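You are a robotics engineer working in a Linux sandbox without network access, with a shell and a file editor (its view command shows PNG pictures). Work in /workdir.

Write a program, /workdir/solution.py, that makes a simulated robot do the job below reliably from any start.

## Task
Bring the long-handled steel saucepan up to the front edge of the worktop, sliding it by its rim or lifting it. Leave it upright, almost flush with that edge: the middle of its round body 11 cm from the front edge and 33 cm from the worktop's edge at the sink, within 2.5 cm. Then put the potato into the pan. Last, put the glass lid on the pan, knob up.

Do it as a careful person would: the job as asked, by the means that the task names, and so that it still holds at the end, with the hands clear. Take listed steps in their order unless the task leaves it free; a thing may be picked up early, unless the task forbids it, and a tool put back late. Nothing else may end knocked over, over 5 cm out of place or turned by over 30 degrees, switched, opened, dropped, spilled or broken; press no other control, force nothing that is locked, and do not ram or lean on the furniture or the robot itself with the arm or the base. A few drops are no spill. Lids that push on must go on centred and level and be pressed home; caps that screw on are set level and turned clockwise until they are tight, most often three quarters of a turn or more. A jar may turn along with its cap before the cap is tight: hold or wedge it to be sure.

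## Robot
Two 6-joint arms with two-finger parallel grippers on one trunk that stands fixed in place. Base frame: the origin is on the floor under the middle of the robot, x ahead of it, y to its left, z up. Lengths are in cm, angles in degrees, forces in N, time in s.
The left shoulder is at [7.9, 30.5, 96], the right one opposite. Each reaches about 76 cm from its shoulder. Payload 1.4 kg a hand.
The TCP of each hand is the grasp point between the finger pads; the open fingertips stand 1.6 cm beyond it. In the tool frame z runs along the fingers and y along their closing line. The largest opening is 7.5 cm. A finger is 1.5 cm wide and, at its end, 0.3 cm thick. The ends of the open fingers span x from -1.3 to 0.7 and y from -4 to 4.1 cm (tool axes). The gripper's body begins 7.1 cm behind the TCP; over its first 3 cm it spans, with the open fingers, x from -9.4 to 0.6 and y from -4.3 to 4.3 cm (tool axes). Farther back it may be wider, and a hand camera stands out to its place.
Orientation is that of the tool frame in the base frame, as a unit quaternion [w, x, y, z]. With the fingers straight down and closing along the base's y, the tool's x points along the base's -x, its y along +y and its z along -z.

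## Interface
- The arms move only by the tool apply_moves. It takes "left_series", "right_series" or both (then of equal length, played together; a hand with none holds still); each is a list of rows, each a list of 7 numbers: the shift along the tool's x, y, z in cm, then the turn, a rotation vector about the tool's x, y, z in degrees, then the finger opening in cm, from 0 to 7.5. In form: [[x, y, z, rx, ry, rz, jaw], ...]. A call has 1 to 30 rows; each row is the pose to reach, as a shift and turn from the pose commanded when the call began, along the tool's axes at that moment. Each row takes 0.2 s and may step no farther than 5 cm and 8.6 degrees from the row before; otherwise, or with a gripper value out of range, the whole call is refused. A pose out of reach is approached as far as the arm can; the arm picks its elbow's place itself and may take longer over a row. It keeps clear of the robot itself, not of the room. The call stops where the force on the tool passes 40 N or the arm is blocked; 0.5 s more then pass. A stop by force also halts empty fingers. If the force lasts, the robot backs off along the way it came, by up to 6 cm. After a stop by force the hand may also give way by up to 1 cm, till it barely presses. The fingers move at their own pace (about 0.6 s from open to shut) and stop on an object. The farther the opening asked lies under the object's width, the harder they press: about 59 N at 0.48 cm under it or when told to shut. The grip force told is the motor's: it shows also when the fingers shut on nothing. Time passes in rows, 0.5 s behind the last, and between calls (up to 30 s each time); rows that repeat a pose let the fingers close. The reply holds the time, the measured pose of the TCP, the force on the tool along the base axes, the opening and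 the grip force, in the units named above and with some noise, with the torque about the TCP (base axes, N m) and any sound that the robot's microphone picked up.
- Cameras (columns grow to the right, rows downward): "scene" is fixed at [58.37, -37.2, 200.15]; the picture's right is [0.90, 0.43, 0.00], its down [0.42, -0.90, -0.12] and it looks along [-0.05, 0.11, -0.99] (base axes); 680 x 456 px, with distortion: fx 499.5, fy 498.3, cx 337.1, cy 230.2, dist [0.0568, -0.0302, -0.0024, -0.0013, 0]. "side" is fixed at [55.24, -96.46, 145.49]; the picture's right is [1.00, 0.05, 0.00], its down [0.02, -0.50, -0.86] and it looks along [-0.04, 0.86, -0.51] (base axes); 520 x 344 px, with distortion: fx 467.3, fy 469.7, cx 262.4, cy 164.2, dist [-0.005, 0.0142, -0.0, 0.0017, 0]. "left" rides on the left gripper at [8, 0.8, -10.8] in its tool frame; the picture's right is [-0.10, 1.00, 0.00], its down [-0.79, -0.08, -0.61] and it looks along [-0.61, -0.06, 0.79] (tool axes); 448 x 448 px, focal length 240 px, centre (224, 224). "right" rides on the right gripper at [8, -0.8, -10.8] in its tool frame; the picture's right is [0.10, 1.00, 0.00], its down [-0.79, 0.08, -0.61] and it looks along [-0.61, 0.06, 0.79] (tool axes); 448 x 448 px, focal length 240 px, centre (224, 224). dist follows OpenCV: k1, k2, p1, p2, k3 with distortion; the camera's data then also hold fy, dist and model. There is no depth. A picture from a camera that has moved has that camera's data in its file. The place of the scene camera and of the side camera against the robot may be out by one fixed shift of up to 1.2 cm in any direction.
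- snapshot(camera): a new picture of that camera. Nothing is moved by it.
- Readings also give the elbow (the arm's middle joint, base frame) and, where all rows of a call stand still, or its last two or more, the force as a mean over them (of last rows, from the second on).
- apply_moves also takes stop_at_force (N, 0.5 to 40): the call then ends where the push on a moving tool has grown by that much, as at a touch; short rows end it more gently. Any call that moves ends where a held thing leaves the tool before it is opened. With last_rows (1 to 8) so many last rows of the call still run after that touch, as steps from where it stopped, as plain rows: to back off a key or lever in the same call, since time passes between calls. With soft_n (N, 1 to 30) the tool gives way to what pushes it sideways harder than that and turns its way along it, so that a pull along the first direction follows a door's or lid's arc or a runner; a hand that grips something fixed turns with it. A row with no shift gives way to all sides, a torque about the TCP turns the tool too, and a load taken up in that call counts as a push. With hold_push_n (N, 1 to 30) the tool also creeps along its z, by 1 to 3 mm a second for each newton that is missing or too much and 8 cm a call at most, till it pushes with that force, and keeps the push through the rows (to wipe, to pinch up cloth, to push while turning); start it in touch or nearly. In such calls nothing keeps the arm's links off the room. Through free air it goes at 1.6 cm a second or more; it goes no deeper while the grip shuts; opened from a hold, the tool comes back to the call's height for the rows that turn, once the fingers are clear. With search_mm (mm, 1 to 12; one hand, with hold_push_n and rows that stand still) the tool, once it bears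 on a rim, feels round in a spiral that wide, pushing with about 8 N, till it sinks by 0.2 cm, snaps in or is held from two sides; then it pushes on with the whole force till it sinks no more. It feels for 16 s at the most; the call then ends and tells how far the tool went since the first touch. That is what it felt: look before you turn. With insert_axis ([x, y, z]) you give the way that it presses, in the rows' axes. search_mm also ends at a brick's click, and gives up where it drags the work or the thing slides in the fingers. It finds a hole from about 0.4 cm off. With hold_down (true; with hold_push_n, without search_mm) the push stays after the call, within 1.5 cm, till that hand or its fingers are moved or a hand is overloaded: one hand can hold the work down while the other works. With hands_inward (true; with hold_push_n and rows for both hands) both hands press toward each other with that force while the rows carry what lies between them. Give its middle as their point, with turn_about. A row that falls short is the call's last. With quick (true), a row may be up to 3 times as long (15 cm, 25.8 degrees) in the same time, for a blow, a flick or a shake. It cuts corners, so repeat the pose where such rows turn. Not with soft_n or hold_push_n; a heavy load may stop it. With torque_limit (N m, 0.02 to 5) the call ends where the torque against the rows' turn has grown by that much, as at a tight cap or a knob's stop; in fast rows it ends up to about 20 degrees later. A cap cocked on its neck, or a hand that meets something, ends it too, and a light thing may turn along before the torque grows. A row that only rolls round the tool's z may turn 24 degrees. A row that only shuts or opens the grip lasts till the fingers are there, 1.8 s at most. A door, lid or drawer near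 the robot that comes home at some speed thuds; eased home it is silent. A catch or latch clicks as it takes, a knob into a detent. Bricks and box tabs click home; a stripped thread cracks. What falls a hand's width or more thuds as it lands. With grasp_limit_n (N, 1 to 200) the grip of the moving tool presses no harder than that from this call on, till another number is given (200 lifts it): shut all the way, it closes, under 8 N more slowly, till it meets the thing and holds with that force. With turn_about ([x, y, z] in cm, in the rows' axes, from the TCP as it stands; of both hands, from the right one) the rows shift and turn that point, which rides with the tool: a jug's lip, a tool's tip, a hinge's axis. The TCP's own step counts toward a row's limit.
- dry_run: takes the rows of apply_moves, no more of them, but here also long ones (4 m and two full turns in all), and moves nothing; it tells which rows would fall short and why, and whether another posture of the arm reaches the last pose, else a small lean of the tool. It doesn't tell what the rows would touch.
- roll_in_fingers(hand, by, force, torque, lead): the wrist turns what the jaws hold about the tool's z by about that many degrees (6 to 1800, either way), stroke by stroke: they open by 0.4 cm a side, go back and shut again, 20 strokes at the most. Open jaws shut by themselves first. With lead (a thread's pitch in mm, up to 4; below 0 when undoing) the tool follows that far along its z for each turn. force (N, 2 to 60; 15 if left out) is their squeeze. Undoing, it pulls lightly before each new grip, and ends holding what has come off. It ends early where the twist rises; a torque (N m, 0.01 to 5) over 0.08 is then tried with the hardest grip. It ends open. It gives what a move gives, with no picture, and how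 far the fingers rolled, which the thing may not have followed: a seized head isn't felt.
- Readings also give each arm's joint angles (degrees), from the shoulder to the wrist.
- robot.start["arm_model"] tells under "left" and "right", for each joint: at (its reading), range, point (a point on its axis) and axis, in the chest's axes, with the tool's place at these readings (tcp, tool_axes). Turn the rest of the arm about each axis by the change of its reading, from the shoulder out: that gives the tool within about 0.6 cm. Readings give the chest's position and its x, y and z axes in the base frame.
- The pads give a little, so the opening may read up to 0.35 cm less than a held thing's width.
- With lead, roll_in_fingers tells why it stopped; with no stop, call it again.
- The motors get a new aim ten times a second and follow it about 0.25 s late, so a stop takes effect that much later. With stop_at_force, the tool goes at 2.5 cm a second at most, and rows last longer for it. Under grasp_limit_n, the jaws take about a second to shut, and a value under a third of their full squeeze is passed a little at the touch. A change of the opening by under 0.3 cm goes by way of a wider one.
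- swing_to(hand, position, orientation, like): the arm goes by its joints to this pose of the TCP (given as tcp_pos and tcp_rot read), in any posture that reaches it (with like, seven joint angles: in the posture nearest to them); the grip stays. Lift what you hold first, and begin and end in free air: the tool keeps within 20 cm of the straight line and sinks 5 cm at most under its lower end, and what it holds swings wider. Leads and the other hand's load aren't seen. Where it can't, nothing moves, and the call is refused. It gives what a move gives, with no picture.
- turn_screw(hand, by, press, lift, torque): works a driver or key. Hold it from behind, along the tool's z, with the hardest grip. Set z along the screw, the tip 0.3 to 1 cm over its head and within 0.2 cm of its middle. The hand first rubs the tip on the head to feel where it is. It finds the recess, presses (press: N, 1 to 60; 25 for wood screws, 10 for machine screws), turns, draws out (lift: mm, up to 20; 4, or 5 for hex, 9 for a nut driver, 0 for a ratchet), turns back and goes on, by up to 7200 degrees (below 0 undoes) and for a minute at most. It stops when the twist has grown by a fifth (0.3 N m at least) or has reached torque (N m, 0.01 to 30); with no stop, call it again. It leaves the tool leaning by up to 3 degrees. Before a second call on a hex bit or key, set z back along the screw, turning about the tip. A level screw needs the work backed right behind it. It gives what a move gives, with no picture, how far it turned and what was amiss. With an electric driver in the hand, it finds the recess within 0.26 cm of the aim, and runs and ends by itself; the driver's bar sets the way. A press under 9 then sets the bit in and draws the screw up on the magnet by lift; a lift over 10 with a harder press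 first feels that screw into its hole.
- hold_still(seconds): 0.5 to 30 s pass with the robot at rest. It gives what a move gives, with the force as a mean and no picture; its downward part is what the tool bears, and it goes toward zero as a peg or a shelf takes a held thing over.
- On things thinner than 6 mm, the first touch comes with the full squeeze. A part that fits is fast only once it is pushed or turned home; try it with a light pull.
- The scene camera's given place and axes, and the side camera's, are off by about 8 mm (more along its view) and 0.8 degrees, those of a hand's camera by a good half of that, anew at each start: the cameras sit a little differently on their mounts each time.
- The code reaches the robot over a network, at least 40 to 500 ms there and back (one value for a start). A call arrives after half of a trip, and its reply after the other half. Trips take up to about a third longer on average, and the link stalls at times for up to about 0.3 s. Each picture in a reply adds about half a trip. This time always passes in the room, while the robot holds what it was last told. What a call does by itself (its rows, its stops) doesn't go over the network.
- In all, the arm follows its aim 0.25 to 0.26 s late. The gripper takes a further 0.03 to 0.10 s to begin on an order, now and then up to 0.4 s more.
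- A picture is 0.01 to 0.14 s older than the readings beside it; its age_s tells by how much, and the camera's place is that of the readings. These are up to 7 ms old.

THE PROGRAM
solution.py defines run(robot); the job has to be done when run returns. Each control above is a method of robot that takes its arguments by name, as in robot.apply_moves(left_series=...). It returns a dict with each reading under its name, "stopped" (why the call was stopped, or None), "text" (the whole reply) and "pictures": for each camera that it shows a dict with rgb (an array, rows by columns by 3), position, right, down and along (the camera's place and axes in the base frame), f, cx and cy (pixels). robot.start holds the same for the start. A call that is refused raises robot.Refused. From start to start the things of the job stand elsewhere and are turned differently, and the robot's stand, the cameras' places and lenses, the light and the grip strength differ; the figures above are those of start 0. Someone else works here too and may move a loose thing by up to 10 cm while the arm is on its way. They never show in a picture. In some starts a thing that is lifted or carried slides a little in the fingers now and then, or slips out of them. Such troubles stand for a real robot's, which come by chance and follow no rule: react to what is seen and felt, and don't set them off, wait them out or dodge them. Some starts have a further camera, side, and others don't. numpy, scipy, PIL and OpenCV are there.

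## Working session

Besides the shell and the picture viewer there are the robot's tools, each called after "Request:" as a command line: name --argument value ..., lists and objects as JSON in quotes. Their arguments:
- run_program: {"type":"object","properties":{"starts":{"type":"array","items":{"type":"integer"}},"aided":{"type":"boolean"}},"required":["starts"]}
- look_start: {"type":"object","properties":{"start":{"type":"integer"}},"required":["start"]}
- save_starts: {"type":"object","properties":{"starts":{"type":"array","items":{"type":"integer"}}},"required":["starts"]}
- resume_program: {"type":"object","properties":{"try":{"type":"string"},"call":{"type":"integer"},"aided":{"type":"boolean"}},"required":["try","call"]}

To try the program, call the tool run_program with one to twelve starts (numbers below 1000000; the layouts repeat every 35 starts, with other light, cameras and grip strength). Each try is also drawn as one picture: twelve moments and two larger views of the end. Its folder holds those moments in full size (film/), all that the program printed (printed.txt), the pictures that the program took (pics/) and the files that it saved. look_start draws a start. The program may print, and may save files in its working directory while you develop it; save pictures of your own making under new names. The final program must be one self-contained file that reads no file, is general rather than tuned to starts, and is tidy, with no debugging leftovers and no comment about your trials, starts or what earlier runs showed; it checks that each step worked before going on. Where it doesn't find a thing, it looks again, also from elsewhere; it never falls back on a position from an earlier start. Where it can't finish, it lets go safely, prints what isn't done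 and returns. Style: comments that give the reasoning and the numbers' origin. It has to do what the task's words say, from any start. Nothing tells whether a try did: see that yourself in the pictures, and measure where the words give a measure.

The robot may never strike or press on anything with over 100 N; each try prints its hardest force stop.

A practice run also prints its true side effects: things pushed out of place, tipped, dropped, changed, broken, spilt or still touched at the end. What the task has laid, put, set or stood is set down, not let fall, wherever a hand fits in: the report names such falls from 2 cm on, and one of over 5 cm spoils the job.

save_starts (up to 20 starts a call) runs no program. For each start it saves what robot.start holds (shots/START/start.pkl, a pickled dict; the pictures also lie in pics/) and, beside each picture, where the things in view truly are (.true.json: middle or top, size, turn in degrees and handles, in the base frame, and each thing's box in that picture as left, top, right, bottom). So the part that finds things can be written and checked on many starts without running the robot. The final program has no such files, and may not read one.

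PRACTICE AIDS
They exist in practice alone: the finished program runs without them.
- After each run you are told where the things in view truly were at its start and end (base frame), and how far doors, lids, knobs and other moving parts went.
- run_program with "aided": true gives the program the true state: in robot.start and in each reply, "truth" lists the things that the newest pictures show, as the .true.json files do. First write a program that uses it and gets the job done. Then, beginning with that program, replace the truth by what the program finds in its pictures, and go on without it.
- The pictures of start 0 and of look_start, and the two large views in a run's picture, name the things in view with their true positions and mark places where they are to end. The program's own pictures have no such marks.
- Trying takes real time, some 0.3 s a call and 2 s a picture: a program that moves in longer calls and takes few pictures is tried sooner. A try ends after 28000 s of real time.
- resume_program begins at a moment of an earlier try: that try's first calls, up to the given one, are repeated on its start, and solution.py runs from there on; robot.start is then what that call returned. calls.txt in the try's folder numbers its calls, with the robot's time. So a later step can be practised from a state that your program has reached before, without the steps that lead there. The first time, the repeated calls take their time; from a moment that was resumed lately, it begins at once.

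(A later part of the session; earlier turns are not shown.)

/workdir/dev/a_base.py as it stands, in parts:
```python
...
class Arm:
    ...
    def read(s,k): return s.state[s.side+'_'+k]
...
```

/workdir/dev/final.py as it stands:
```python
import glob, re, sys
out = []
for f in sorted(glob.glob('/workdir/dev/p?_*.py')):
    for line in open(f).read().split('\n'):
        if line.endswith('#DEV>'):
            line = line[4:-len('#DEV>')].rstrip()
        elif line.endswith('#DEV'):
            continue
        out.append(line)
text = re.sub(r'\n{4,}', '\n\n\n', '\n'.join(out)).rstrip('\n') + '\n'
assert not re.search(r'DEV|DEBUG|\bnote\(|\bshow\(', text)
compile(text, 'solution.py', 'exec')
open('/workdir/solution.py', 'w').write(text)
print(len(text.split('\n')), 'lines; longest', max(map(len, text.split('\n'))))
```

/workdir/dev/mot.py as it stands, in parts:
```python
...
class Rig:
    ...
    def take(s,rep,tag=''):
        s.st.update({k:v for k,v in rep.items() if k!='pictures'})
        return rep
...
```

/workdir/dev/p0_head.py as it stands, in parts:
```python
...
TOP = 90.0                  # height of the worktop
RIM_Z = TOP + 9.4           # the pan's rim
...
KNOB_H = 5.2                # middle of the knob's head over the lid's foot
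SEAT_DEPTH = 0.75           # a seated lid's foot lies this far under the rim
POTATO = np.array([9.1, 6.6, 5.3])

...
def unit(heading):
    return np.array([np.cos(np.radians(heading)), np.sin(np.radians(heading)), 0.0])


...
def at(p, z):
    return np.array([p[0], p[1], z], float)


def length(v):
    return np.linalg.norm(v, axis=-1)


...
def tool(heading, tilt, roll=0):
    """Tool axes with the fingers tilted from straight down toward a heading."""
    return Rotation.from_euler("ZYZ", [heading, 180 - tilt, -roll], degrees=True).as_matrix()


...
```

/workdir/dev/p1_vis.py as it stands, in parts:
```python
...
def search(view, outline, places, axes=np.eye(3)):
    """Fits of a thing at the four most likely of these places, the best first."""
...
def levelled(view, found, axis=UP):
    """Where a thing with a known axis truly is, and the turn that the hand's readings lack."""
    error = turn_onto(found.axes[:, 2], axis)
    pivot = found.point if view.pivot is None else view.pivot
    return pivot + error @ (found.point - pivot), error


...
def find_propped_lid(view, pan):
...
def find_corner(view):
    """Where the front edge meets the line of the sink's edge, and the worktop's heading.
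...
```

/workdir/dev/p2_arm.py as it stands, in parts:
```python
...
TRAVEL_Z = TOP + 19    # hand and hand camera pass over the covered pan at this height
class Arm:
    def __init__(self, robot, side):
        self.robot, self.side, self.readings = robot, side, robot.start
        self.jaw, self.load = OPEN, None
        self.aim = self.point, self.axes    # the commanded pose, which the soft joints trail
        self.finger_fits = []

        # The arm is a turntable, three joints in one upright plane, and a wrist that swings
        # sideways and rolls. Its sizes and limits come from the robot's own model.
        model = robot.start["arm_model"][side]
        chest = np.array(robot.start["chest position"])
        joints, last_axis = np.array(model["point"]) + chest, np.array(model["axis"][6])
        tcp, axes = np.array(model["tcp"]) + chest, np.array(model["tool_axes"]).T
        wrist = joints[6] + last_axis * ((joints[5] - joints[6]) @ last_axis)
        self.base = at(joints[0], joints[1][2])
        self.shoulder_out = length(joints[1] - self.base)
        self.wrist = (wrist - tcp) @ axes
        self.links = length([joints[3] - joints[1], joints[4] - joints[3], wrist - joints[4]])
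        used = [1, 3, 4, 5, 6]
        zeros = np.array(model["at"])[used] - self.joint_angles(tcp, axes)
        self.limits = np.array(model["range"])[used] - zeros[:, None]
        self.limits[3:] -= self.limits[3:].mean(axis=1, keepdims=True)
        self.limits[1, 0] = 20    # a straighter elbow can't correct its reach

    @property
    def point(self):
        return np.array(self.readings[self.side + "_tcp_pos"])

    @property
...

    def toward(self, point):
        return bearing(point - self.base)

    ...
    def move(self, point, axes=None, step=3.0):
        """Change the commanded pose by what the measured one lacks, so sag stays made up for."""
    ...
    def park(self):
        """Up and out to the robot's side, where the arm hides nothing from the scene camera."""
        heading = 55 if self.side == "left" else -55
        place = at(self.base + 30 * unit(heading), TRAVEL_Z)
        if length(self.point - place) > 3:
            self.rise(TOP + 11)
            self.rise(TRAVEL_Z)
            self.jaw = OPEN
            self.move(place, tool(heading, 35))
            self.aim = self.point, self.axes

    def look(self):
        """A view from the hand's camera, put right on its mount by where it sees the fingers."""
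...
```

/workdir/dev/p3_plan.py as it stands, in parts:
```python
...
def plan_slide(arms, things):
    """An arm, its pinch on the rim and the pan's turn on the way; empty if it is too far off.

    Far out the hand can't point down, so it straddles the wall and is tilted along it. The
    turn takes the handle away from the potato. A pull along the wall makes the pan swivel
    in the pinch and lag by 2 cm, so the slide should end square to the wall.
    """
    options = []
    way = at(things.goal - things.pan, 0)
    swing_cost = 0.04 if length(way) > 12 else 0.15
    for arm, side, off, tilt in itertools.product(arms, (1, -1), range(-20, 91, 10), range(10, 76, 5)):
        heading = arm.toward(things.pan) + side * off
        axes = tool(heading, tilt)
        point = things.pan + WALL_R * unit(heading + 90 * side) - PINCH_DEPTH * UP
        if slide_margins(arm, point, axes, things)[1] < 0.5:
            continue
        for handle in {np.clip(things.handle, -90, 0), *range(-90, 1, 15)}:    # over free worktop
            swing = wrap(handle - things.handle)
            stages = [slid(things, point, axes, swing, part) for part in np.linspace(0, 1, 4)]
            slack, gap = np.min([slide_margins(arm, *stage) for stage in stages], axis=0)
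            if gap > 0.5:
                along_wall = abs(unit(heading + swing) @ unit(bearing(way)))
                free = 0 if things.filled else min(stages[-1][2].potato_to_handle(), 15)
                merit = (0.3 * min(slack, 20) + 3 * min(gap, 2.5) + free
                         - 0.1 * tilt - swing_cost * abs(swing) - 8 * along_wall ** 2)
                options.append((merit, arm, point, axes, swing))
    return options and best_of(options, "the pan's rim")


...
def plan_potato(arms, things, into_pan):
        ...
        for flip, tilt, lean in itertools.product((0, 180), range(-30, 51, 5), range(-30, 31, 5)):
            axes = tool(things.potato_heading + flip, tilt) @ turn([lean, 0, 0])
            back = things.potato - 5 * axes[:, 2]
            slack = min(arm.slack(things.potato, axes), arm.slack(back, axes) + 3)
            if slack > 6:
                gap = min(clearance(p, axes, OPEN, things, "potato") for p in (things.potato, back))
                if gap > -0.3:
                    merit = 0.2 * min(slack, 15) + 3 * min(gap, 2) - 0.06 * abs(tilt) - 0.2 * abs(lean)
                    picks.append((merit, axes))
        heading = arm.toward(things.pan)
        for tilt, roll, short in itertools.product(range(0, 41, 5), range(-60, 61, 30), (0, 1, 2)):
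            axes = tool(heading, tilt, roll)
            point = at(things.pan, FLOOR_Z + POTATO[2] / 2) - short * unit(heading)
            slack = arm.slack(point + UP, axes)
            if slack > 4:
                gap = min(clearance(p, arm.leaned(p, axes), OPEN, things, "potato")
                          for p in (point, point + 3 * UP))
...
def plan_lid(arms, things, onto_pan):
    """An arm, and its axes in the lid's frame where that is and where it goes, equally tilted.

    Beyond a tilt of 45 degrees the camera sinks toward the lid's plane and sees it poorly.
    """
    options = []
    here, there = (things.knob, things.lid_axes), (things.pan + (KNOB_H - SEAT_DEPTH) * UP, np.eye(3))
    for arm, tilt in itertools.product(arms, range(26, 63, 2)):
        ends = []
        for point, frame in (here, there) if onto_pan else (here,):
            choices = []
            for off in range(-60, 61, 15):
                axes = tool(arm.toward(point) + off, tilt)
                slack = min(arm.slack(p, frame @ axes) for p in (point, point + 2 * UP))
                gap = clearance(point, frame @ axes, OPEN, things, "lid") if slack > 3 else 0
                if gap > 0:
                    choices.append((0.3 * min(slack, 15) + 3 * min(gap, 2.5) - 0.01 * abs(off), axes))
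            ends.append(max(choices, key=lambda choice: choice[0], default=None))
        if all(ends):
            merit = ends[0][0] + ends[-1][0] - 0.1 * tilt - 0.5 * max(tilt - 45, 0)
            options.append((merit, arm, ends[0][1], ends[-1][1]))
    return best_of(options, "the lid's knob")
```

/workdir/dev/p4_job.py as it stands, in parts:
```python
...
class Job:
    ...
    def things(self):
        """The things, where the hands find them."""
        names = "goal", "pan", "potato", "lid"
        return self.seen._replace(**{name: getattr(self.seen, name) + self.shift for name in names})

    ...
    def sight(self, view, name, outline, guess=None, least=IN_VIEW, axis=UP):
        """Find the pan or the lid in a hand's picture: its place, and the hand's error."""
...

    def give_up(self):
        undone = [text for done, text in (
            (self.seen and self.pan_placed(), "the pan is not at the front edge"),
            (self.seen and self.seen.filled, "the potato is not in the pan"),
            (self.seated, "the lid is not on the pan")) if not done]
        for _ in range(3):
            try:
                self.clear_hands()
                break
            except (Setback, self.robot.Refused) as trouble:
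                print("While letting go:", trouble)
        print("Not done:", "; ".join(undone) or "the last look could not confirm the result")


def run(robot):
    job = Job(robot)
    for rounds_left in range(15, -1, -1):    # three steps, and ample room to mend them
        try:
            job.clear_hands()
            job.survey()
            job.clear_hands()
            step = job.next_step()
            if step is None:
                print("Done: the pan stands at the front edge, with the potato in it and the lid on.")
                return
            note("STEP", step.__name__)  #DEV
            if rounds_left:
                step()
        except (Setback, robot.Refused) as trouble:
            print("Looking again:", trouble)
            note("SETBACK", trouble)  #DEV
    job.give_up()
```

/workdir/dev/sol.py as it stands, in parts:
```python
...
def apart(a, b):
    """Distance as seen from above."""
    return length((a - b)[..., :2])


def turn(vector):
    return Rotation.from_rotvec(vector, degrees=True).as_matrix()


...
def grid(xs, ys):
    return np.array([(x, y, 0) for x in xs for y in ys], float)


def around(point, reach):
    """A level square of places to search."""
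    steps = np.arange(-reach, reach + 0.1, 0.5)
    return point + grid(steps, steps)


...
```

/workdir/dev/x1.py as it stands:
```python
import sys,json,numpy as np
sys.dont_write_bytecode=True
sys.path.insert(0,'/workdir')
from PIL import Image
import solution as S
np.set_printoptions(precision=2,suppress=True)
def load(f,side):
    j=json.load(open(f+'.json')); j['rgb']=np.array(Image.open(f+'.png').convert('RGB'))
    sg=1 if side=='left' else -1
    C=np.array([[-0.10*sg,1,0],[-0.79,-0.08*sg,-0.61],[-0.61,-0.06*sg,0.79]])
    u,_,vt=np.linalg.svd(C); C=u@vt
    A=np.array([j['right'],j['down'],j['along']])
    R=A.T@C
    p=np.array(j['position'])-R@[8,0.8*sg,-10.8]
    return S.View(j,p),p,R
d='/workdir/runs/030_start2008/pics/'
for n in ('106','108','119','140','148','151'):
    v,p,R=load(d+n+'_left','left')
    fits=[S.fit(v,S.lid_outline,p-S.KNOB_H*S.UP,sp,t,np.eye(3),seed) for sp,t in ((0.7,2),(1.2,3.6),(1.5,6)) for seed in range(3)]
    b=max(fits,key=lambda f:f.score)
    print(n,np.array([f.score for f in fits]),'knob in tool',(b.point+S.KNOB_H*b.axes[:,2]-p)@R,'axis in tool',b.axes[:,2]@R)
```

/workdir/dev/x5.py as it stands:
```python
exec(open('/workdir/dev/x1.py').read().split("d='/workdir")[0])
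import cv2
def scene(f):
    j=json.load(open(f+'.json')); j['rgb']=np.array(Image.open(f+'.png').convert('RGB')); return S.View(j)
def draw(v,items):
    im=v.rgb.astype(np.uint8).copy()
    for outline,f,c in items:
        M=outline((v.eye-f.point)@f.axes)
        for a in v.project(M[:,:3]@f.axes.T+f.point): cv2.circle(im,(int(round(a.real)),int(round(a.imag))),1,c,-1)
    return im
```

View /workdir/dev/o.png

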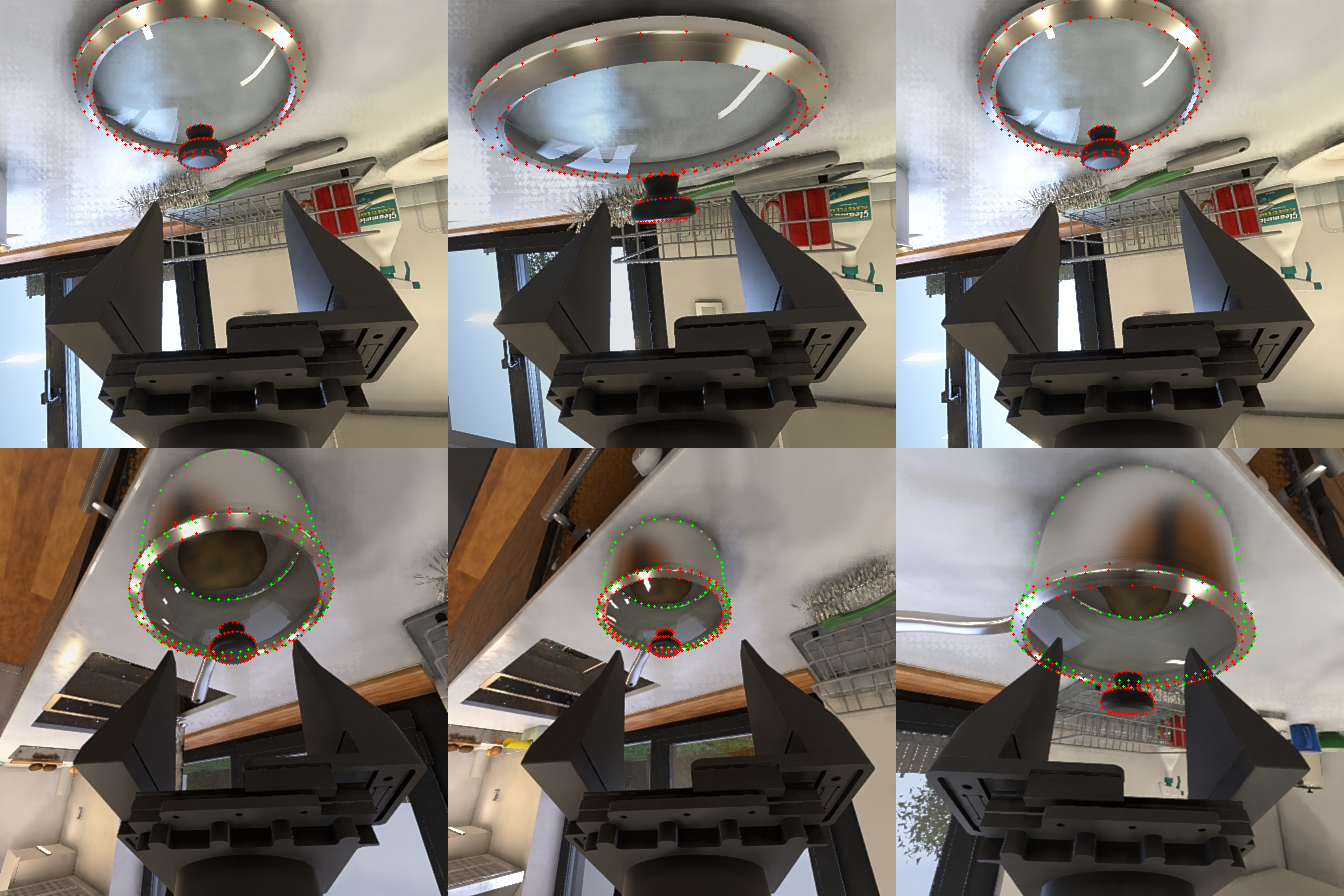

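```bash
cd /workdir/dev; diff bak3/solution_run025.py bak3/solution_run030.py; grep -n "def pick_lid" -A36 p4_job.py; grep -n "def survey" -A48 p4_job.py; grep -n "def find_pan_and_lid" -A26 p1_vis.py
```

```text
302,304c302,304
< def levelled(view, found):
<     """Where a thing known to stand level truly is, and the turn that the hand's readings lack."""
<     error = turn_onto(found.axes[:, 2], UP)
---
> def levelled(view, found, axis=UP):
>     """Where a thing with a known axis truly is, and the turn that the hand's readings lack."""
>     error = turn_onto(found.axes[:, 2], axis)
314c314,333
< def find_pan_and_lid(view, places, may_be_covered):
---
> def propped(pan, heading):
>     """A lid that falls half on the pan slides off till its flange hooks on the rim.
> 
>     It then spans 17.2 cm from the worktop to the rim, 9.4 cm higher: a slope of 33 degrees.
>     """
>     foot = 15.5 * unit(heading) - 5.1 * UP
>     return Fit(pan.point + pan.axes @ foot, pan.axes @ turn(33 * unit(heading + 90)))
> 
> 
> def find_propped_lid(view, pan):
>     def rate(lid):
>         rows = lid_outline((view.eye - lid.point) @ lid.axes)
>         points, tangents = rows[:, :3] @ lid.axes.T, rows[:, 3:] @ lid.axes.T
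>         return view.support(points + lid.point, tangents, view.blurs[0]).mean()
> 
>     guess = max((propped(pan, heading) for heading in range(0, 360, 3)), key=rate)
>     return fit(view, lid_outline, guess.point, 0.5, 2, guess.axes)
> 
> 
> def find_pan_and_lid(view, places, may_touch):
318c337
<     as a pair: side by side, else the lid on the pan.
---
>     as a pair: side by side, or, if they may touch, the lid propped against the pan or on it.
323c342,346
<     if may_be_covered and pans and not pairs:
---
>     if may_touch and pans:
>         lid = find_propped_lid(view, pans[0])
>         if lid.score > 0.27:
>             pairs.append((pans[0], lid))
>     if may_touch and pans and not pairs:
599c622
< class Things(namedtuple("Things", "goal pan handle potato potato_heading lid")):
---
> class Things(namedtuple("Things", "goal pan handle potato potato_heading lid lid_axes")):
608c631,635
<         return self.lid[2] > (TOP + RIM_Z) / 2
---
>         return self.lid[2] > RIM_Z - 2
> 
>     @property
>     def knob(self):
>         return self.lid + KNOB_H * self.lid_axes[:, 2]
766c793
<     """An arm, and its axes at the knob where the lid is and where it goes, equally tilted.
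---
>     """An arm, and its axes in the lid's frame where that is and where it goes, equally tilted.
771c798
<     knob, seat = things.lid + KNOB_H * UP, things.pan + (KNOB_H - SEAT_DEPTH) * UP
---
>     here, there = (things.knob, things.lid_axes), (things.pan + (KNOB_H - SEAT_DEPTH) * UP, np.eye(3))
774c801
<         for point in (knob, seat) if onto_pan else (knob,):
---
>         for point, frame in (here, there) if onto_pan else (here,):
778,779c805,806
<                 slack = min(arm.slack(point, axes), arm.slack(point + 2 * UP, axes))
<                 gap = clearance(point, axes, OPEN, things, "lid") if slack > 3 else 0
---
>                 slack = min(arm.slack(p, frame @ axes) for p in (point, point + 2 * UP))
>                 gap = clearance(point, frame @ axes, OPEN, things, "lid") if slack > 3 else 0
857c884
<                 found["lid"] = at(foot, TOP)
---
>                 found.update(lid=at(foot, TOP), lid_axes=np.eye(3))
861a889,891
>                 elif pan and angle_between(lid.axes[:, 2], pan.axes[:, 2]) > 20:
>                     lid = propped(Fit(found["pan"]), bearing(lid.point - pan.point))
>                     found.update(lid=lid.point, lid_axes=lid.axes)
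874a905
>         if self.seen.lid[2] == TOP:
880c911
<     def sight(self, view, name, outline, guess=None, least=IN_VIEW):
---
>     def sight(self, view, name, outline, guess=None, least=IN_VIEW, axis=UP):
885c916
<         point, error = levelled(view, found)
---
>         point, error = levelled(view, found, axis)
999,1001c1030,1034
<         lid = self.things.lid
<         arm.travel(at(lid - 6 * unit(bearing(axes[:, 2])), max(RIM_Z + 4, lid[2] + 10)), axes)
<         lid, error = self.sight(arm.look(), "lid", lid_outline)
---
>         knob, frame = self.things.knob, self.things.lid_axes
>         over = knob - frame @ (6 * unit(bearing(axes[:, 2])) - 4.8 * UP)
>         arm.travel(at(over, max(over[2], RIM_Z + 4)), frame @ axes)
>         guess = Fit(self.things.lid, frame)
>         _, error = self.sight(arm.look(), "lid", lid_outline, guess, axis=frame[:, 2])
1003,1005c1036,1039
<         knob = lid + KNOB_H * UP
<         arm.settle(knob - 2 * unit(bearing(axes[:, 2])) + 2.5 * UP, error.T @ axes, 2, within=0.5)
<         found = Fit(knob - KNOB_H * error[2], error.T)
---
>         knob = self.things.knob
>         found = Fit(knob - KNOB_H * frame[:, 2] @ error, error.T @ frame)
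>         near = knob - frame @ (2 * unit(bearing(axes[:, 2])) - 2.5 * UP)
>         arm.settle(near, found.axes @ axes, 2, within=0.5)
1017,1018c1051,1052
<         arm.load = Load("lid", LID_R, 1.5, arm.point + (TOP - self.seen.lid[2]) * UP, arm.axes,
<                         found.axes[:, 2] @ arm.axes)
---
>         arm.load = Load("lid", LID_R, 1.5, arm.point + (TOP + KNOB_H - self.seen.knob[2]) * UP,
>                         frame.T @ arm.axes, found.axes[:, 2] @ arm.axes)
1068c1102
<         arm.settle(start + 2 * UP, grip.axes, 1, within=0.7)
---
>         arm.settle(start + 2 * UP, arm.axes, 1, within=0.7)    # off its support, before any turn
1123c1157
<         blocked = (to_segment(things.pan[:2], arm.point[:2], place[:2]) < PAN_R + load.radius
---
>         blocked = (to_segment(things.pan[:2], arm.point[:2], place[:2]) < PAN_R + load.radius + 1
225:    def pick_lid(self, onto_pan):
226-        """Grip the knob's head (4 cm wide) square to the lid, also if that lies askew."""
227-        arm, axes, _ = plan_lid(self.arms, self.things, onto_pan)
228-        knob, frame = self.things.knob, self.things.lid_axes
229-        over = knob - frame @ (6 * unit(bearing(axes[:, 2])) - 4.8 * UP)
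230-        arm.travel(at(over, max(over[2], RIM_Z + 4)), frame @ axes)
231-        guess = Fit(self.things.lid, frame)
232-        _, error = self.sight(arm.look(), "lid", lid_outline, guess, axis=frame[:, 2])
233-        _, axes, put_axes = plan_lid([arm], self.things, onto_pan)
234-        note("  lid plan", arm.side, "heading", bearing(axes[:, 2]), bearing(put_axes[:, 2]), "tilt", angle_between(axes[:, 2], -UP))  #DEV
235-        knob = self.things.knob
236-        found = Fit(knob - KNOB_H * frame[:, 2] @ error, error.T @ frame)
237-        near = knob - frame @ (2 * unit(bearing(axes[:, 2])) - 2.5 * UP)
238-        arm.settle(near, found.axes @ axes, 2, within=0.5)
239-        for _ in range(3):
240-            found = locate(arm.look(), lid_outline, found)
241-            if found is None or length(found.point + KNOB_H * found.axes[:, 2] - knob) > 2:
242-                raise Setback("the lid is not where it was")
243-            knob = found.point + KNOB_H * found.axes[:, 2]
244-            if length(knob - arm.point) < 0.3:
245-                break
246-            arm.move(knob, found.axes @ axes, 1)
247-        self.seated = False
248-        if not 3.3 < arm.grip(200) < 4.5:    # the hardest grip, or the lid swings on its knob
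249-            raise Setback("the fingers missed the lid's knob")
250-        arm.load = Load("lid", LID_R, 1.5, arm.point + (TOP + KNOB_H - self.seen.knob[2]) * UP,
251-                        frame.T @ arm.axes, found.axes[:, 2] @ arm.axes)
252-        return arm, put_axes
253-
254-    def aim_lid(self, arm, aim, close=False):
255-        """Renew the aim for the held lid. With close, None if no rim shows under the lid.
256-
257-        Lid and rim come from one picture, so the errors of hand and camera cancel, as does
258-        any slide of the knob in the fingers. Only a misread heading stays, as level circles
259-        don't show it; it puts the lid up to 0.6 cm to one side. From close over the pan,
260-        where the lid hides most of the rim, just that is measured.
261-        """
59:    def survey(self):
60-        """Find all things afresh. What one view doesn't show is looked for in the next."""
61-        found = {}
62-        for view, places, shift in self.views(found):
63-            pan, lid = find_pan_and_lid(view, places, "lid" in self.brought)
64-            potato = find_potato(view, places + POTATO[2] / 2 * UP)
65-            note("  view", pan and (levelled(view, pan)[0], round(pan.score, 2)), lid and (levelled(view, lid)[0], round(lid.score, 2)), potato)  #DEV
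66-            if pan and "pan" not in found:
67-                found["pan"] = at(levelled(view, pan)[0] - shift, RIM_Z)
68-                found["handle"] = find_handle(view, pan)
69-            if lid and "lid" not in found:
70-                foot = levelled(view, lid)[0] - shift
71-                found.update(lid=at(foot, TOP), lid_axes=np.eye(3))
72-                if pan and apart(lid.point, pan.point) < PAN_R + 3:
73-                    # It lies on the pan. The potato was seen in there; now the knob hides it.
74-                    found.update(lid=at(foot, RIM_Z - SEAT_DEPTH), potato_heading=0,
75-                                 potato=at(found["pan"], self.seen.potato[2]))
76-                elif pan and angle_between(lid.axes[:, 2], pan.axes[:, 2]) > 20:
77-                    lid = propped(Fit(found["pan"]), bearing(lid.point - pan.point))
78-                    found.update(lid=lid.point, lid_axes=lid.axes)
79-            if potato and "potato" not in found:
80-                found.update(potato=potato[0] - shift, potato_heading=potato[1])
81-            if "potato" not in self.brought and "potato" in found and "pan" in found:
82-                if apart(found["potato"], found["pan"]) < PAN_R:
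83-                    del found["potato"]    # the steel mirrors the wooden floor
84-            missing = [name for name in ("pan", "potato", "lid") if name not in found]
85-            if not missing:
86-                break
87-        else:
88-            raise Setback(f"the {' and the '.join(missing)} can't be found")
89-        self.seen = Things(self.on_worktop(np.array([FROM_FRONT, FROM_SINK, 0])), **found)
90-        if not self.seen.covered:
91-            self.seated = False
92-        if self.seen.lid[2] == TOP:
93-            self.brought = {"potato"} if self.seen.filled else set()
94-        if self.seated:    # the lid then tells the pan's place better than the rim it hides
95-            self.seen = self.seen._replace(pan=at(self.seen.lid, RIM_Z))
96-        self.shift = self.shift / 2    # it may hold a move that a thing made between two looks
97-        note("SURVEY", *self.seen[:-1], "pan off", self.seen.pan - self.seen.goal)  #DEV
98-
99-    def sight(self, view, name, outline, guess=None, least=IN_VIEW, axis=UP):
100-        """Find the pan or the lid in a hand's picture: its place, and the hand's error."""
101-        found = locate(view, outline, guess or Fit(getattr(self.things, name)), 7, least)
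102-        if found is None:
103-            raise Setback(f"the {name} is not where it was")
104-        point, error = levelled(view, found, axis)
105-        self.confirm(name, point)
106-        return point, error
107-
233:def find_pan_and_lid(view, places, may_touch):
234-    """Fits of the pan and the lid over these places on the worktop, each or None.
235-
236-    Each fits the other's outline about two thirds as well as its own, so they are chosen
237-    as a pair: side by side, or, if they may touch, the lid propped against the pan or on it.
238-    """
239-    pans = [pan for pan in search(view, pan_outline, places + (RIM_Z - TOP) * UP) if pan.score > 0.2]
240-    lids = [lid for lid in search(view, lid_outline, places) if lid.score > 0.27]
241-    pairs = [(pan, lid) for pan in pans for lid in lids if apart(pan.point, lid.point) > 15]
242-    note("  scores", np.array([f.score for f in pans]), np.array([f.score for f in lids]))  #DEV
243-    if may_touch and pans:
244-        lid = find_propped_lid(view, pans[0])
245-        note("  propped", lid.score)  #DEV
246-        if lid.score > 0.27:
247-            pairs.append((pans[0], lid))
248-    if may_touch and pans and not pairs:
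249-        lid = search(view, lid_outline, around(pans[0].point - SEAT_DEPTH * UP, 7))[0]
250-        note("  on pan", lid.score)  #DEV
251-        if lid.score > max([0.83 * pans[0].score] + [other.score for other in lids]):
252-            pairs = [(pans[0], lid)]
253-    pairs = pairs or [(pan, None) for pan in pans] + [(None, lid) for lid in lids] + [(None, None)]
254-    return max(pairs, key=lambda pair: sum(found.score for found in pair if found))
255-
256-
257-def find_handle(view, pan):
258-    """Heading of the handle: where two edges about 2 cm apart run straight out from the rim."""
259-    shape = np.array([(r, side, -1.0) for r in np.arange(11, 24.5, 0.5) for side in (-0.9, 0.9)])
```

```bash
cd /workdir; cat > dev/x7.py <<'E'
exec(open('/workdir/dev/x5.py').read())
import glob,pickle
from multiprocessing import Pool
cv2.setNumThreads(1)
def one(d):
    fs=sorted(glob.glob(d+'/pics/*_scene.png'))
    if len(fs)<4 or 'Done:' not in open(d+'/printed.txt').read(): return None
    cr=S.find_corner(scene(fs[1][:-4]))
    if not cr: return None
    c,h=cr; places=c+S.grid(np.arange(2,52,0.8),np.arange(0,80,0.8))@S.turn(S.UP*h).T
    out=[]
    for f in (fs[-1],fs[-2]):
        v=scene(f[:-4])
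        pans=S.search(v,S.pan_outline,places+9.4*S.UP); lids=S.search(v,S.lid_outline,places)
        on=S.search(v,S.lid_outline,S.around(pans[0].point-S.SEAT_DEPTH*S.UP,7))[0]
        near=max([l.score for l in lids if S.apart(l.point,pans[0].point)<15],default=0)
        far=max([l.score for l in lids if S.apart(l.point,pans[0].point)>=15],default=0)
        farpan=max([l.score for l in pans if S.apart(l.point,pans[0].point)>=12],default=0)
        goal=c+np.array([11,33,0])@S.turn(S.UP*h).T
        out.append([pans[0].score,on.score,near,far,farpan,S.find_propped_lid(v,pans[0]).score,S.apart(on.point,pans[0].point),S.apart(on.point,goal)])
    return d.split('/')[-1],out
ds=[d for d in sorted(glob.glob('/workdir/runs/0*')) if int(d.split('/')[-1][:3])>=15]
with Pool() as P: res=[r for r in P.map(one,ds,1) if r]
pickle.dump(res,open('/workdir/dev/x7.pkl','wb'))
A=np.array([r[1][0] for r in res]); B=np.array([r[1][1] for r in res])
print(len(A),'cols: pan on nearflat farflat farpan propped lid-pan lid-goal | on/pan on/nearflat')
for M in (A,B):
    M=np.c_[M,M[:,1]/M[:,0],M[:,1]/np.maximum(M[:,2],.01)]
    print(np.percentile(M,[0,2,10,50,90,98,100],axis=0))
for i in np.argsort(A[:,1])[:6]: print(res[i][0],A[i])
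for i in np.argsort(A[:,0])[:6]: print(res[i][0],A[i])
E
OMP_NUM_THREADS=1 OPENBLAS_NUM_THREADS=1 timeout 570 python3 dev/x7.py
```

```text
92 cols: pan on nearflat farflat farpan propped lid-pan lid-goal | on/pan on/nearflat
[[0.25 0.32 0.21 0.   0.   0.06 0.03 0.11 0.74 0.91]
 [0.27 0.32 0.22 0.   0.   0.06 0.08 0.14 0.99 1.11]
 [0.3  0.35 0.23 0.   0.   0.07 0.14 0.27 1.02 1.29]
 [0.33 0.41 0.27 0.13 0.11 0.08 0.33 0.62 1.24 1.52]
 [0.38 0.47 0.31 0.16 0.15 0.13 0.57 1.1  1.44 1.8 ]
 [0.41 0.5  0.34 0.17 0.16 0.17 0.71 1.89 1.49 1.93]
 [0.42 0.51 0.35 0.18 0.18 0.17 1.08 4.44 1.54 2.03]]
[[0.33 0.22 0.2  0.   0.   0.05 0.04 0.12 0.5  0.82]
 [0.33 0.23 0.21 0.   0.   0.06 0.06 0.15 0.5  0.85]
 [0.35 0.24 0.23 0.22 0.15 0.07 0.1  0.3  0.56 0.93]
 [0.42 0.27 0.25 0.46 0.21 0.09 0.32 0.68 0.64 1.05]
 [0.47 0.32 0.3  0.52 0.25 0.2  0.61 1.37 0.82 1.29]
 [0.49 0.45 0.33 0.54 0.28 0.47 1.46 2.81 1.32 1.56]
 [0.53 0.49 0.35 0.57 0.29 0.55 5.69 6.36 1.45 1.93]]
017_start303 [0.42 0.32 0.35 0.12 0.   0.09 0.23 0.41]
022_start435 [0.31 0.32 0.26 0.   0.   0.08 0.56 0.47]
025_start1012 [0.32 0.32 0.21 0.11 0.1  0.06 0.63 0.14]
017_start301 [0.33 0.33 0.31 0.14 0.13 0.08 0.27 0.76]
029_start429 [0.31 0.34 0.24 0.15 0.15 0.08 0.14 0.48]
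023_start444 [0.34 0.35 0.25 0.14 0.16 0.08 0.5  0.61]
031_start2014 [0.25 0.36 0.23 0.12 0.11 0.06 0.4  0.62]
021_start425 [0.27 0.38 0.24 0.15 0.13 0.09 0.56 0.62]
030_start2011 [0.28 0.42 0.25 0.   0.11 0.08 0.33 0.68]
017_start300 [0.28 0.36 0.26 0.   0.   0.07 0.4  0.34]
025_start1016 [0.28 0.41 0.29 0.   0.   0.06 0.29 0.45]
021_start429 [0.29 0.36 0.25 0.15 0.15 0.07 0.13 0.67]
```

```bash
cd /workdir/dev; python3 - <<'E'
def edit(f,*pairs):
    s=open(f).read()
    for a,b in pairs:
        assert s.count(a)==1,(f,a,s.count(a)); s=s.replace(a,b)
    open(f,'w').write(s)
edit('p0_head.py',("POTATO = np","SIDE_BY_SIDE = 15.0         # pan and lid on the worktop: 17 cm between their middles, less 2 of error\nPOTATO = np"))
edit('p1_vis.py',
("""    pairs = [(pan, lid) for pan in pans for lid in lids if apart(pan.point, lid.point) > 15]
""","""    pairs = [(pan, lid) for pan in pans for lid in lids if apart(pan.point, lid.point) > SIDE_BY_SIDE]
"""),
("lid.score > max([0.83 * pans[0].score] + [other.score for other in lids]):","lid.score > 0.83 * max(other.score for other in pans + lids):"))
edit('p2_arm.py',
("""        self.finger_fits = []
""","""        self.finger_fits = []
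        self.setbacks = 0                   # steps in a row that it has failed at
"""),
("""        self.limits[1, 0] = 20    # a straighter elbow can't correct its reach
""","""        self.limits[1, 0] = 20    # a straighter elbow can't correct its reach

        # It rests up and out at the robot's side, where it hides nothing from the scene camera.
        heading = 55 if side == "left" else -55
        self.rest = at(self.base + 30 * unit(heading), TRAVEL_Z), tool(heading, 35)
"""),
("""    def toward(self, point):
""","""    @property
    def parked(self):
        return length(self.point - self.rest[0]) < 3

    @property
    def handicap(self):
        \"\"\"Merit that its plans lose. Two setbacks may be chance; then the other arm should try.\"\"\"
        return 4 * max(self.setbacks - 2, 0)

    def toward(self, point):
"""),
("""        \"\"\"Up and out to the robot's side, where the arm hides nothing from the scene camera.\"\"\"
        heading = 55 if self.side == "left" else -55
        place = at(self.base + 30 * unit(heading), TRAVEL_Z)
        if length(self.point - place) > 3:
""","""        if not self.parked:
"""),
("self.move(place, tool(heading, 35))","self.move(*self.rest)"))
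edit('p3_plan.py',
("options.append((merit, arm, point, axes, swing))","options.append((merit - arm.handicap, arm, point, axes, swing))"),
("picks.append((merit, axes))","picks.append((merit - arm.handicap, axes))"),
("options.append((merit, arm, ends[0][1], ends[-1][1]))","options.append((merit - arm.handicap, arm, ends[0][1], ends[-1][1]))"))
edit('p4_job.py',
("""        _, error = self.sight(arm.look(), "lid",""","""        foot, error = self.sight(arm.look(), "lid","""),
("""        knob = self.things.knob
        found =""","""        knob = foot + KNOB_H * frame[:, 2]    # at the height that this hand reads for it
        found ="""),
("""                foot = levelled(view, lid)[0] - shift
                found.update(lid=at(foot, TOP), lid_axes=np.eye(3))
""","""                found.update(lid=at(levelled(view, lid)[0] - shift, TOP), lid_axes=np.eye(3))
"""),
("""                    found.update(lid=at(foot, RIM_Z - SEAT_DEPTH), potato_heading=0,
                                 potato=at(found["pan"], self.seen.potato[2]))
""","""                    found.update(lid=at(found["pan"] + lid.point - pan.point, RIM_Z - SEAT_DEPTH),
                                 potato=at(found["pan"], self.seen.potato[2]), potato_heading=0)
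"""),
("""            if potato and "potato" not in found:
""","""            if "pan" in found and "lid" in found and found["lid"][2] == TOP:
                if apart(found["lid"], found["pan"]) < SIDE_BY_SIDE:
                    del found["lid"]    # from straight above, a covered pan can pass for a lone lid
            if potato and "potato" not in found:
"""),
("""    def give_up(self):
""","""    def take(self, step):
        \"\"\"Take a step; if it fails, that counts against the arm at work.\"\"\"
        try:
            step()
        except Setback:
            for arm in self.arms:
                arm.setbacks += not arm.parked
            raise
        for arm in self.arms:
            arm.setbacks = 0

    def give_up(self):
"""),
("""                step()
        except (Setback, robot""","""                job.take(step)
        except (Setback, robot"""))
E
python3 final.py; diff bak3/solution_run031.py ../solution.py; cd ..; python3 -B -c "import solution"
```

```text
1260 lines; longest 104
25a26
> SIDE_BY_SIDE = 15.0         # pan and lid on the worktop: 17 cm between their middles, less 2 of error
342c343
<     pairs = [(pan, lid) for pan in pans for lid in lids if apart(pan.point, lid.point) > 15]
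---
>     pairs = [(pan, lid) for pan in pans for lid in lids if apart(pan.point, lid.point) > SIDE_BY_SIDE]
349c350
<         if lid.score > max([0.83 * pans[0].score] + [other.score for other in lids]):
---
>         if lid.score > 0.83 * max(other.score for other in pans + lids):
461a463
>         self.setbacks = 0                   # steps in a row that it has failed at
479a482,485
>         # It rests up and out at the robot's side, where it hides nothing from the scene camera.
>         heading = 55 if side == "left" else -55
>         self.rest = at(self.base + 30 * unit(heading), TRAVEL_Z), tool(heading, 35)
> 
491a498,506
>     @property
>     def parked(self):
>         return length(self.point - self.rest[0]) < 3
> 
>     @property
>     def handicap(self):
>         """Merit that its plans lose. Two setbacks may be chance; then the other arm should try."""
>         return 4 * max(self.setbacks - 2, 0)
> 
593,596c608
<         """Up and out to the robot's side, where the arm hides nothing from the scene camera."""
<         heading = 55 if self.side == "left" else -55
<         place = at(self.base + 30 * unit(heading), TRAVEL_Z)
<         if length(self.point - place) > 3:
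---
>         if not self.parked:
600c612
<             self.move(place, tool(heading, 35))
---
>             self.move(*self.rest)
720c732
<                 options.append((merit, arm, point, axes, swing))
---
>                 options.append((merit - arm.handicap, arm, point, axes, swing))
762c774
<                     picks.append((merit, axes))
---
>                     picks.append((merit - arm.handicap, axes))
813c825
<             options.append((merit, arm, ends[0][1], ends[-1][1]))
---
>             options.append((merit - arm.handicap, arm, ends[0][1], ends[-1][1]))
884,885c896
<                 foot = levelled(view, lid)[0] - shift
<                 found.update(lid=at(foot, TOP), lid_axes=np.eye(3))
---
>                 found.update(lid=at(levelled(view, lid)[0] - shift, TOP), lid_axes=np.eye(3))
888,889c899,900
<                     found.update(lid=at(foot, RIM_Z - SEAT_DEPTH), potato_heading=0,
<                                  potato=at(found["pan"], self.seen.potato[2]))
---
>                     found.update(lid=at(found["pan"] + lid.point - pan.point, RIM_Z - SEAT_DEPTH),
>                                  potato=at(found["pan"], self.seen.potato[2]), potato_heading=0)
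892a904,906
>             if "pan" in found and "lid" in found and found["lid"][2] == TOP:
>                 if apart(found["lid"], found["pan"]) < SIDE_BY_SIDE:
>                     del found["lid"]    # from straight above, a covered pan can pass for a lone lid
1035c1049
<         _, error = self.sight(arm.look(), "lid", lid_outline, guess, axis=frame[:, 2])
---
>         foot, error = self.sight(arm.look(), "lid", lid_outline, guess, axis=frame[:, 2])
1037c1051
<         knob = self.things.knob
---
>         knob = foot + KNOB_H * frame[:, 2]    # at the height that this hand reads for it
1204a1219,1229
>     def take(self, step):
>         """Take a step; if it fails, that counts against the arm at work."""
>         try:
>             step()
>         except Setback:
>             for arm in self.arms:
>                 arm.setbacks += not arm.parked
>             raise
>         for arm in self.arms:
>             arm.setbacks = 0
> 
1231c1256
<                 step()
---
>                 job.take(step)
```

Request:
run_program --starts '[2026,2033,303]' --aided false

```text
start 2026: the program ran to its end; ended at 145 s after 85 calls; force stops 0; side effects: none; picture: runs/033_start2026/film.png
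truly, at the start (base frame, cm): saucepan middle [62.2, -7.7, 94.9], turned -90.0 degrees; long worktop top [42.0, 47.0, 90.0], turned -90.0 degrees; potato middle [35.3, -24.6, 92.6], turned 149.0 degrees; saucepan lid middle [43.4, 29.5, 92.9], turned -179.0 degrees; colander tray middle [55.5, -65.5, 85.2], turned -90.0 degrees; bottle brush middle [58.5, 35.0, 93.2], turned -92.0 degrees; waste cover middle [62.2, -64.2, 67.6], turned -90.0 degrees; dishwasher power button middle [30.4, 15.0, 79.1], slid to -0.0 (shut 0.0, open 0.2); dishwasher program dial middle [29.5, 9.3, 79.7], turned to 0.0 degrees (shut 0.0, open 240.0); cutlery drawer middle [48.2, 65.5, 72.7], slid to 0.0 (shut 0.0, open 46.0)
truly, at the end (base frame, cm): saucepan middle [42.7, -2.2, 94.9], turned -59.0 degrees; long worktop top [42.0, 47.0, 90.0], turned -90.0 degrees; potato middle [38.2, 5.6, 93.1], turned -128.0 degrees; saucepan lid middle [38.4, 4.8, 101.6], turned 140.0 degrees; bottle brush middle [58.5, 35.0, 93.2], turned -92.0 degrees; colander tray middle [55.5, -65.5, 85.2], turned -90.0 degrees
truly, parts that move: dishwasher power button slides from 0 (shut) to 2 (open) mm: -0 at the start, -0 to -0 on the way, -0 at the end; dishwasher program dial turns from 0 (shut) to 240 (open) degrees: 0 at the start, 0 to 0 on the way, 0 at the end; cutlery drawer slides from 0 (shut) to 460 (open) mm: 0 at the start, 0 to 0 on the way, 0 at the end; tap spout turns from 0 (shut) to 50 (open) degrees: 0 at the start, 0 to 0 on the way, 0 at the end
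Done: the pan stands at the front edge, with the potato in it and the lid on.

start 2033: the program ran to its end; ended at 277 s after 150 calls; force stops 0; side effects: none; picture: runs/033_start2033/film.png
truly, at the start (base frame, cm): saucepan middle [71.5, -26.6, 94.9], turned -90.0 degrees; long worktop top [52.0, 32.0, 90.0], turned -90.0 degrees; potato middle [47.0, -38.9, 92.6], turned 122.0 degrees; saucepan lid middle [53.7, 21.6, 92.9], turned -86.0 degrees; dishwasher start button middle [40.4, -33.5, 79.1], slid to -0.0 (shut 0.0, open 0.2); dishwasher program dial middle [39.5, -5.7, 79.7], turned to 0.0 degrees (shut 0.0, open 240.0); dishwasher power button middle [40.4, 0.0, 79.1], slid to -0.0 (shut 0.0, open 0.2); cutlery drawer middle [58.2, 50.5, 72.7], slid to 0.0 (shut 0.0, open 46.0); bottle brush middle [68.5, 20.0, 93.2], turned -92.0 degrees
truly, at the end (base frame, cm): saucepan middle [54.3, -16.6, 94.9], turned -57.0 degrees; long worktop top [52.0, 32.0, 90.0], turned -90.0 degrees; potato middle [49.4, -9.9, 93.1], turned -150.0 degrees; saucepan lid middle [49.8, -9.7, 101.5], turned -116.0 degrees
truly, parts that move: dishwasher start button slides from 0 (shut) to 2 (open) mm: -0 at the start, -0 to -0 on the way, -0 at the end; dishwasher program dial turns from 0 (shut) to 240 (open) degrees: 0 at the start, 0 to 0 on the way, 0 at the end; dishwasher power button slides from 0 (shut) to 2 (open) mm: -0 at the start, -0 to -0 on the way, -0 at the end; cutlery drawer slides from 0 (shut) to 460 (open) mm: 0 at the start, 0 to 0 on the way, 0 at the end
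Looking again: the pan is not where it was
Done: the pan stands at the front edge, with the potato in it and the lid on.

start 303: the program ran to its end; ended at 219 s after 132 calls; force stops 0; side effects: none; picture: runs/033_start303/film.png
truly, at the start (base frame, cm): saucepan middle [68.7, -34.3, 94.9], turned -90.0 degrees; long worktop top [47.0, 22.0, 90.0], turned -90.0 degrees; potato middle [38.7, -46.9, 92.6], turned -125.0 degrees; saucepan lid middle [49.0, 5.4, 92.9], turned -3.0 degrees; dishwasher start button middle [35.4, -43.5, 79.1], slid to -0.0 (shut 0.0, open 0.2); bottle brush middle [63.5, 10.0, 93.2], turned -92.0 degrees; dishwasher program dial middle [34.5, -15.7, 79.7], turned to 0.0 degrees (shut 0.0, open 240.0); cutlery drawer middle [53.2, 40.5, 72.7], slid to 0.0 (shut 0.0, open 46.0); dishwasher power button middle [35.4, -9.9, 79.1], slid to -0.0 (shut 0.0, open 0.2)
truly, at the end (base frame, cm): saucepan middle [48.9, -28.8, 94.9], turned -59.0 degrees; long worktop top [47.0, 22.0, 90.0], turned -90.0 degrees; potato middle [44.5, -21.9, 93.1], turned 14.0 degrees; saucepan lid middle [44.6, -21.6, 101.6], turned -32.0 degrees
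truly, parts that move: dishwasher start button slides from 0 (shut) to 2 (open) mm: -0 at the start, -0 to -0 on the way, -0 at the end; dishwasher program dial turns from 0 (shut) to 240 (open) degrees: 0 at the start, 0 to 0 on the way, 0 at the end; cutlery drawer slides from 0 (shut) to 460 (open) mm: 0 at the start, 0 to 0 on the way, 0 at the end; dishwasher power button slides from 0 (shut) to 2 (open) mm: -0 at the start, -0 to -0 on the way, -0 at the end
Looking again: the pan has been moved
Done: the pan stands at the front edge, with the potato in it and the lid on.
```

```bash
cd /workdir/dev; cat mk.sh; cat inject2.py; cat final.py
```

```text
cd /workdir/dev; cat p?_*.py tail.py > sol.py; cp sol.py ../solution.py

_line, _pick = Job.line_up_lid, Job.pick_potato
def line_up_lid(self, arm, aim):
    f = DEBUG["fault"]
    if f and f[0] == "mid":
        DEBUG["fault"] = None
        arm.settle(at(aim.seat + f[1] * unit(bearing(arm.point - aim.seat)), arm.point[2] - 0.7), arm.axes, within=0.5); arm.release(); raise Setback("injected drop")
    return _line(self, arm, aim)
def pick_potato(self, into_pan):
    r = _pick(self, into_pan); f = DEBUG["fault"]; arm = r[0]
    if f and f[0] == "potato":
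        DEBUG["fault"] = None; arm.rise(RIM_Z + 6); arm.release(); raise Setback("injected drop")
    return r
Job.line_up_lid, Job.pick_potato = line_up_lid, pick_potato
_FAULTS.update({(50,-34):("mid",15), (45,-40):("mid",11), (42,-30):("potato",)})
import glob, re, sys
out = []
for f in sorted(glob.glob('/workdir/dev/p?_*.py')):
    for line in open(f).read().split('\n'):
        if line.endswith('#DEV>'):
            line = line[4:-len('#DEV>')].rstrip()
        elif line.endswith('#DEV'):
            continue
        out.append(line)
text = re.sub(r'\n{4,}', '\n\n\n', '\n'.join(out)).rstrip('\n') + '\n'
assert not re.search(r'DEV|DEBUG|\bnote\(|\bshow\(', text)
compile(text, 'solution.py', 'exec')
open('/workdir/solution.py', 'w').write(text)
print(len(text.split('\n')), 'lines; longest', max(map(len, text.split('\n'))))
```

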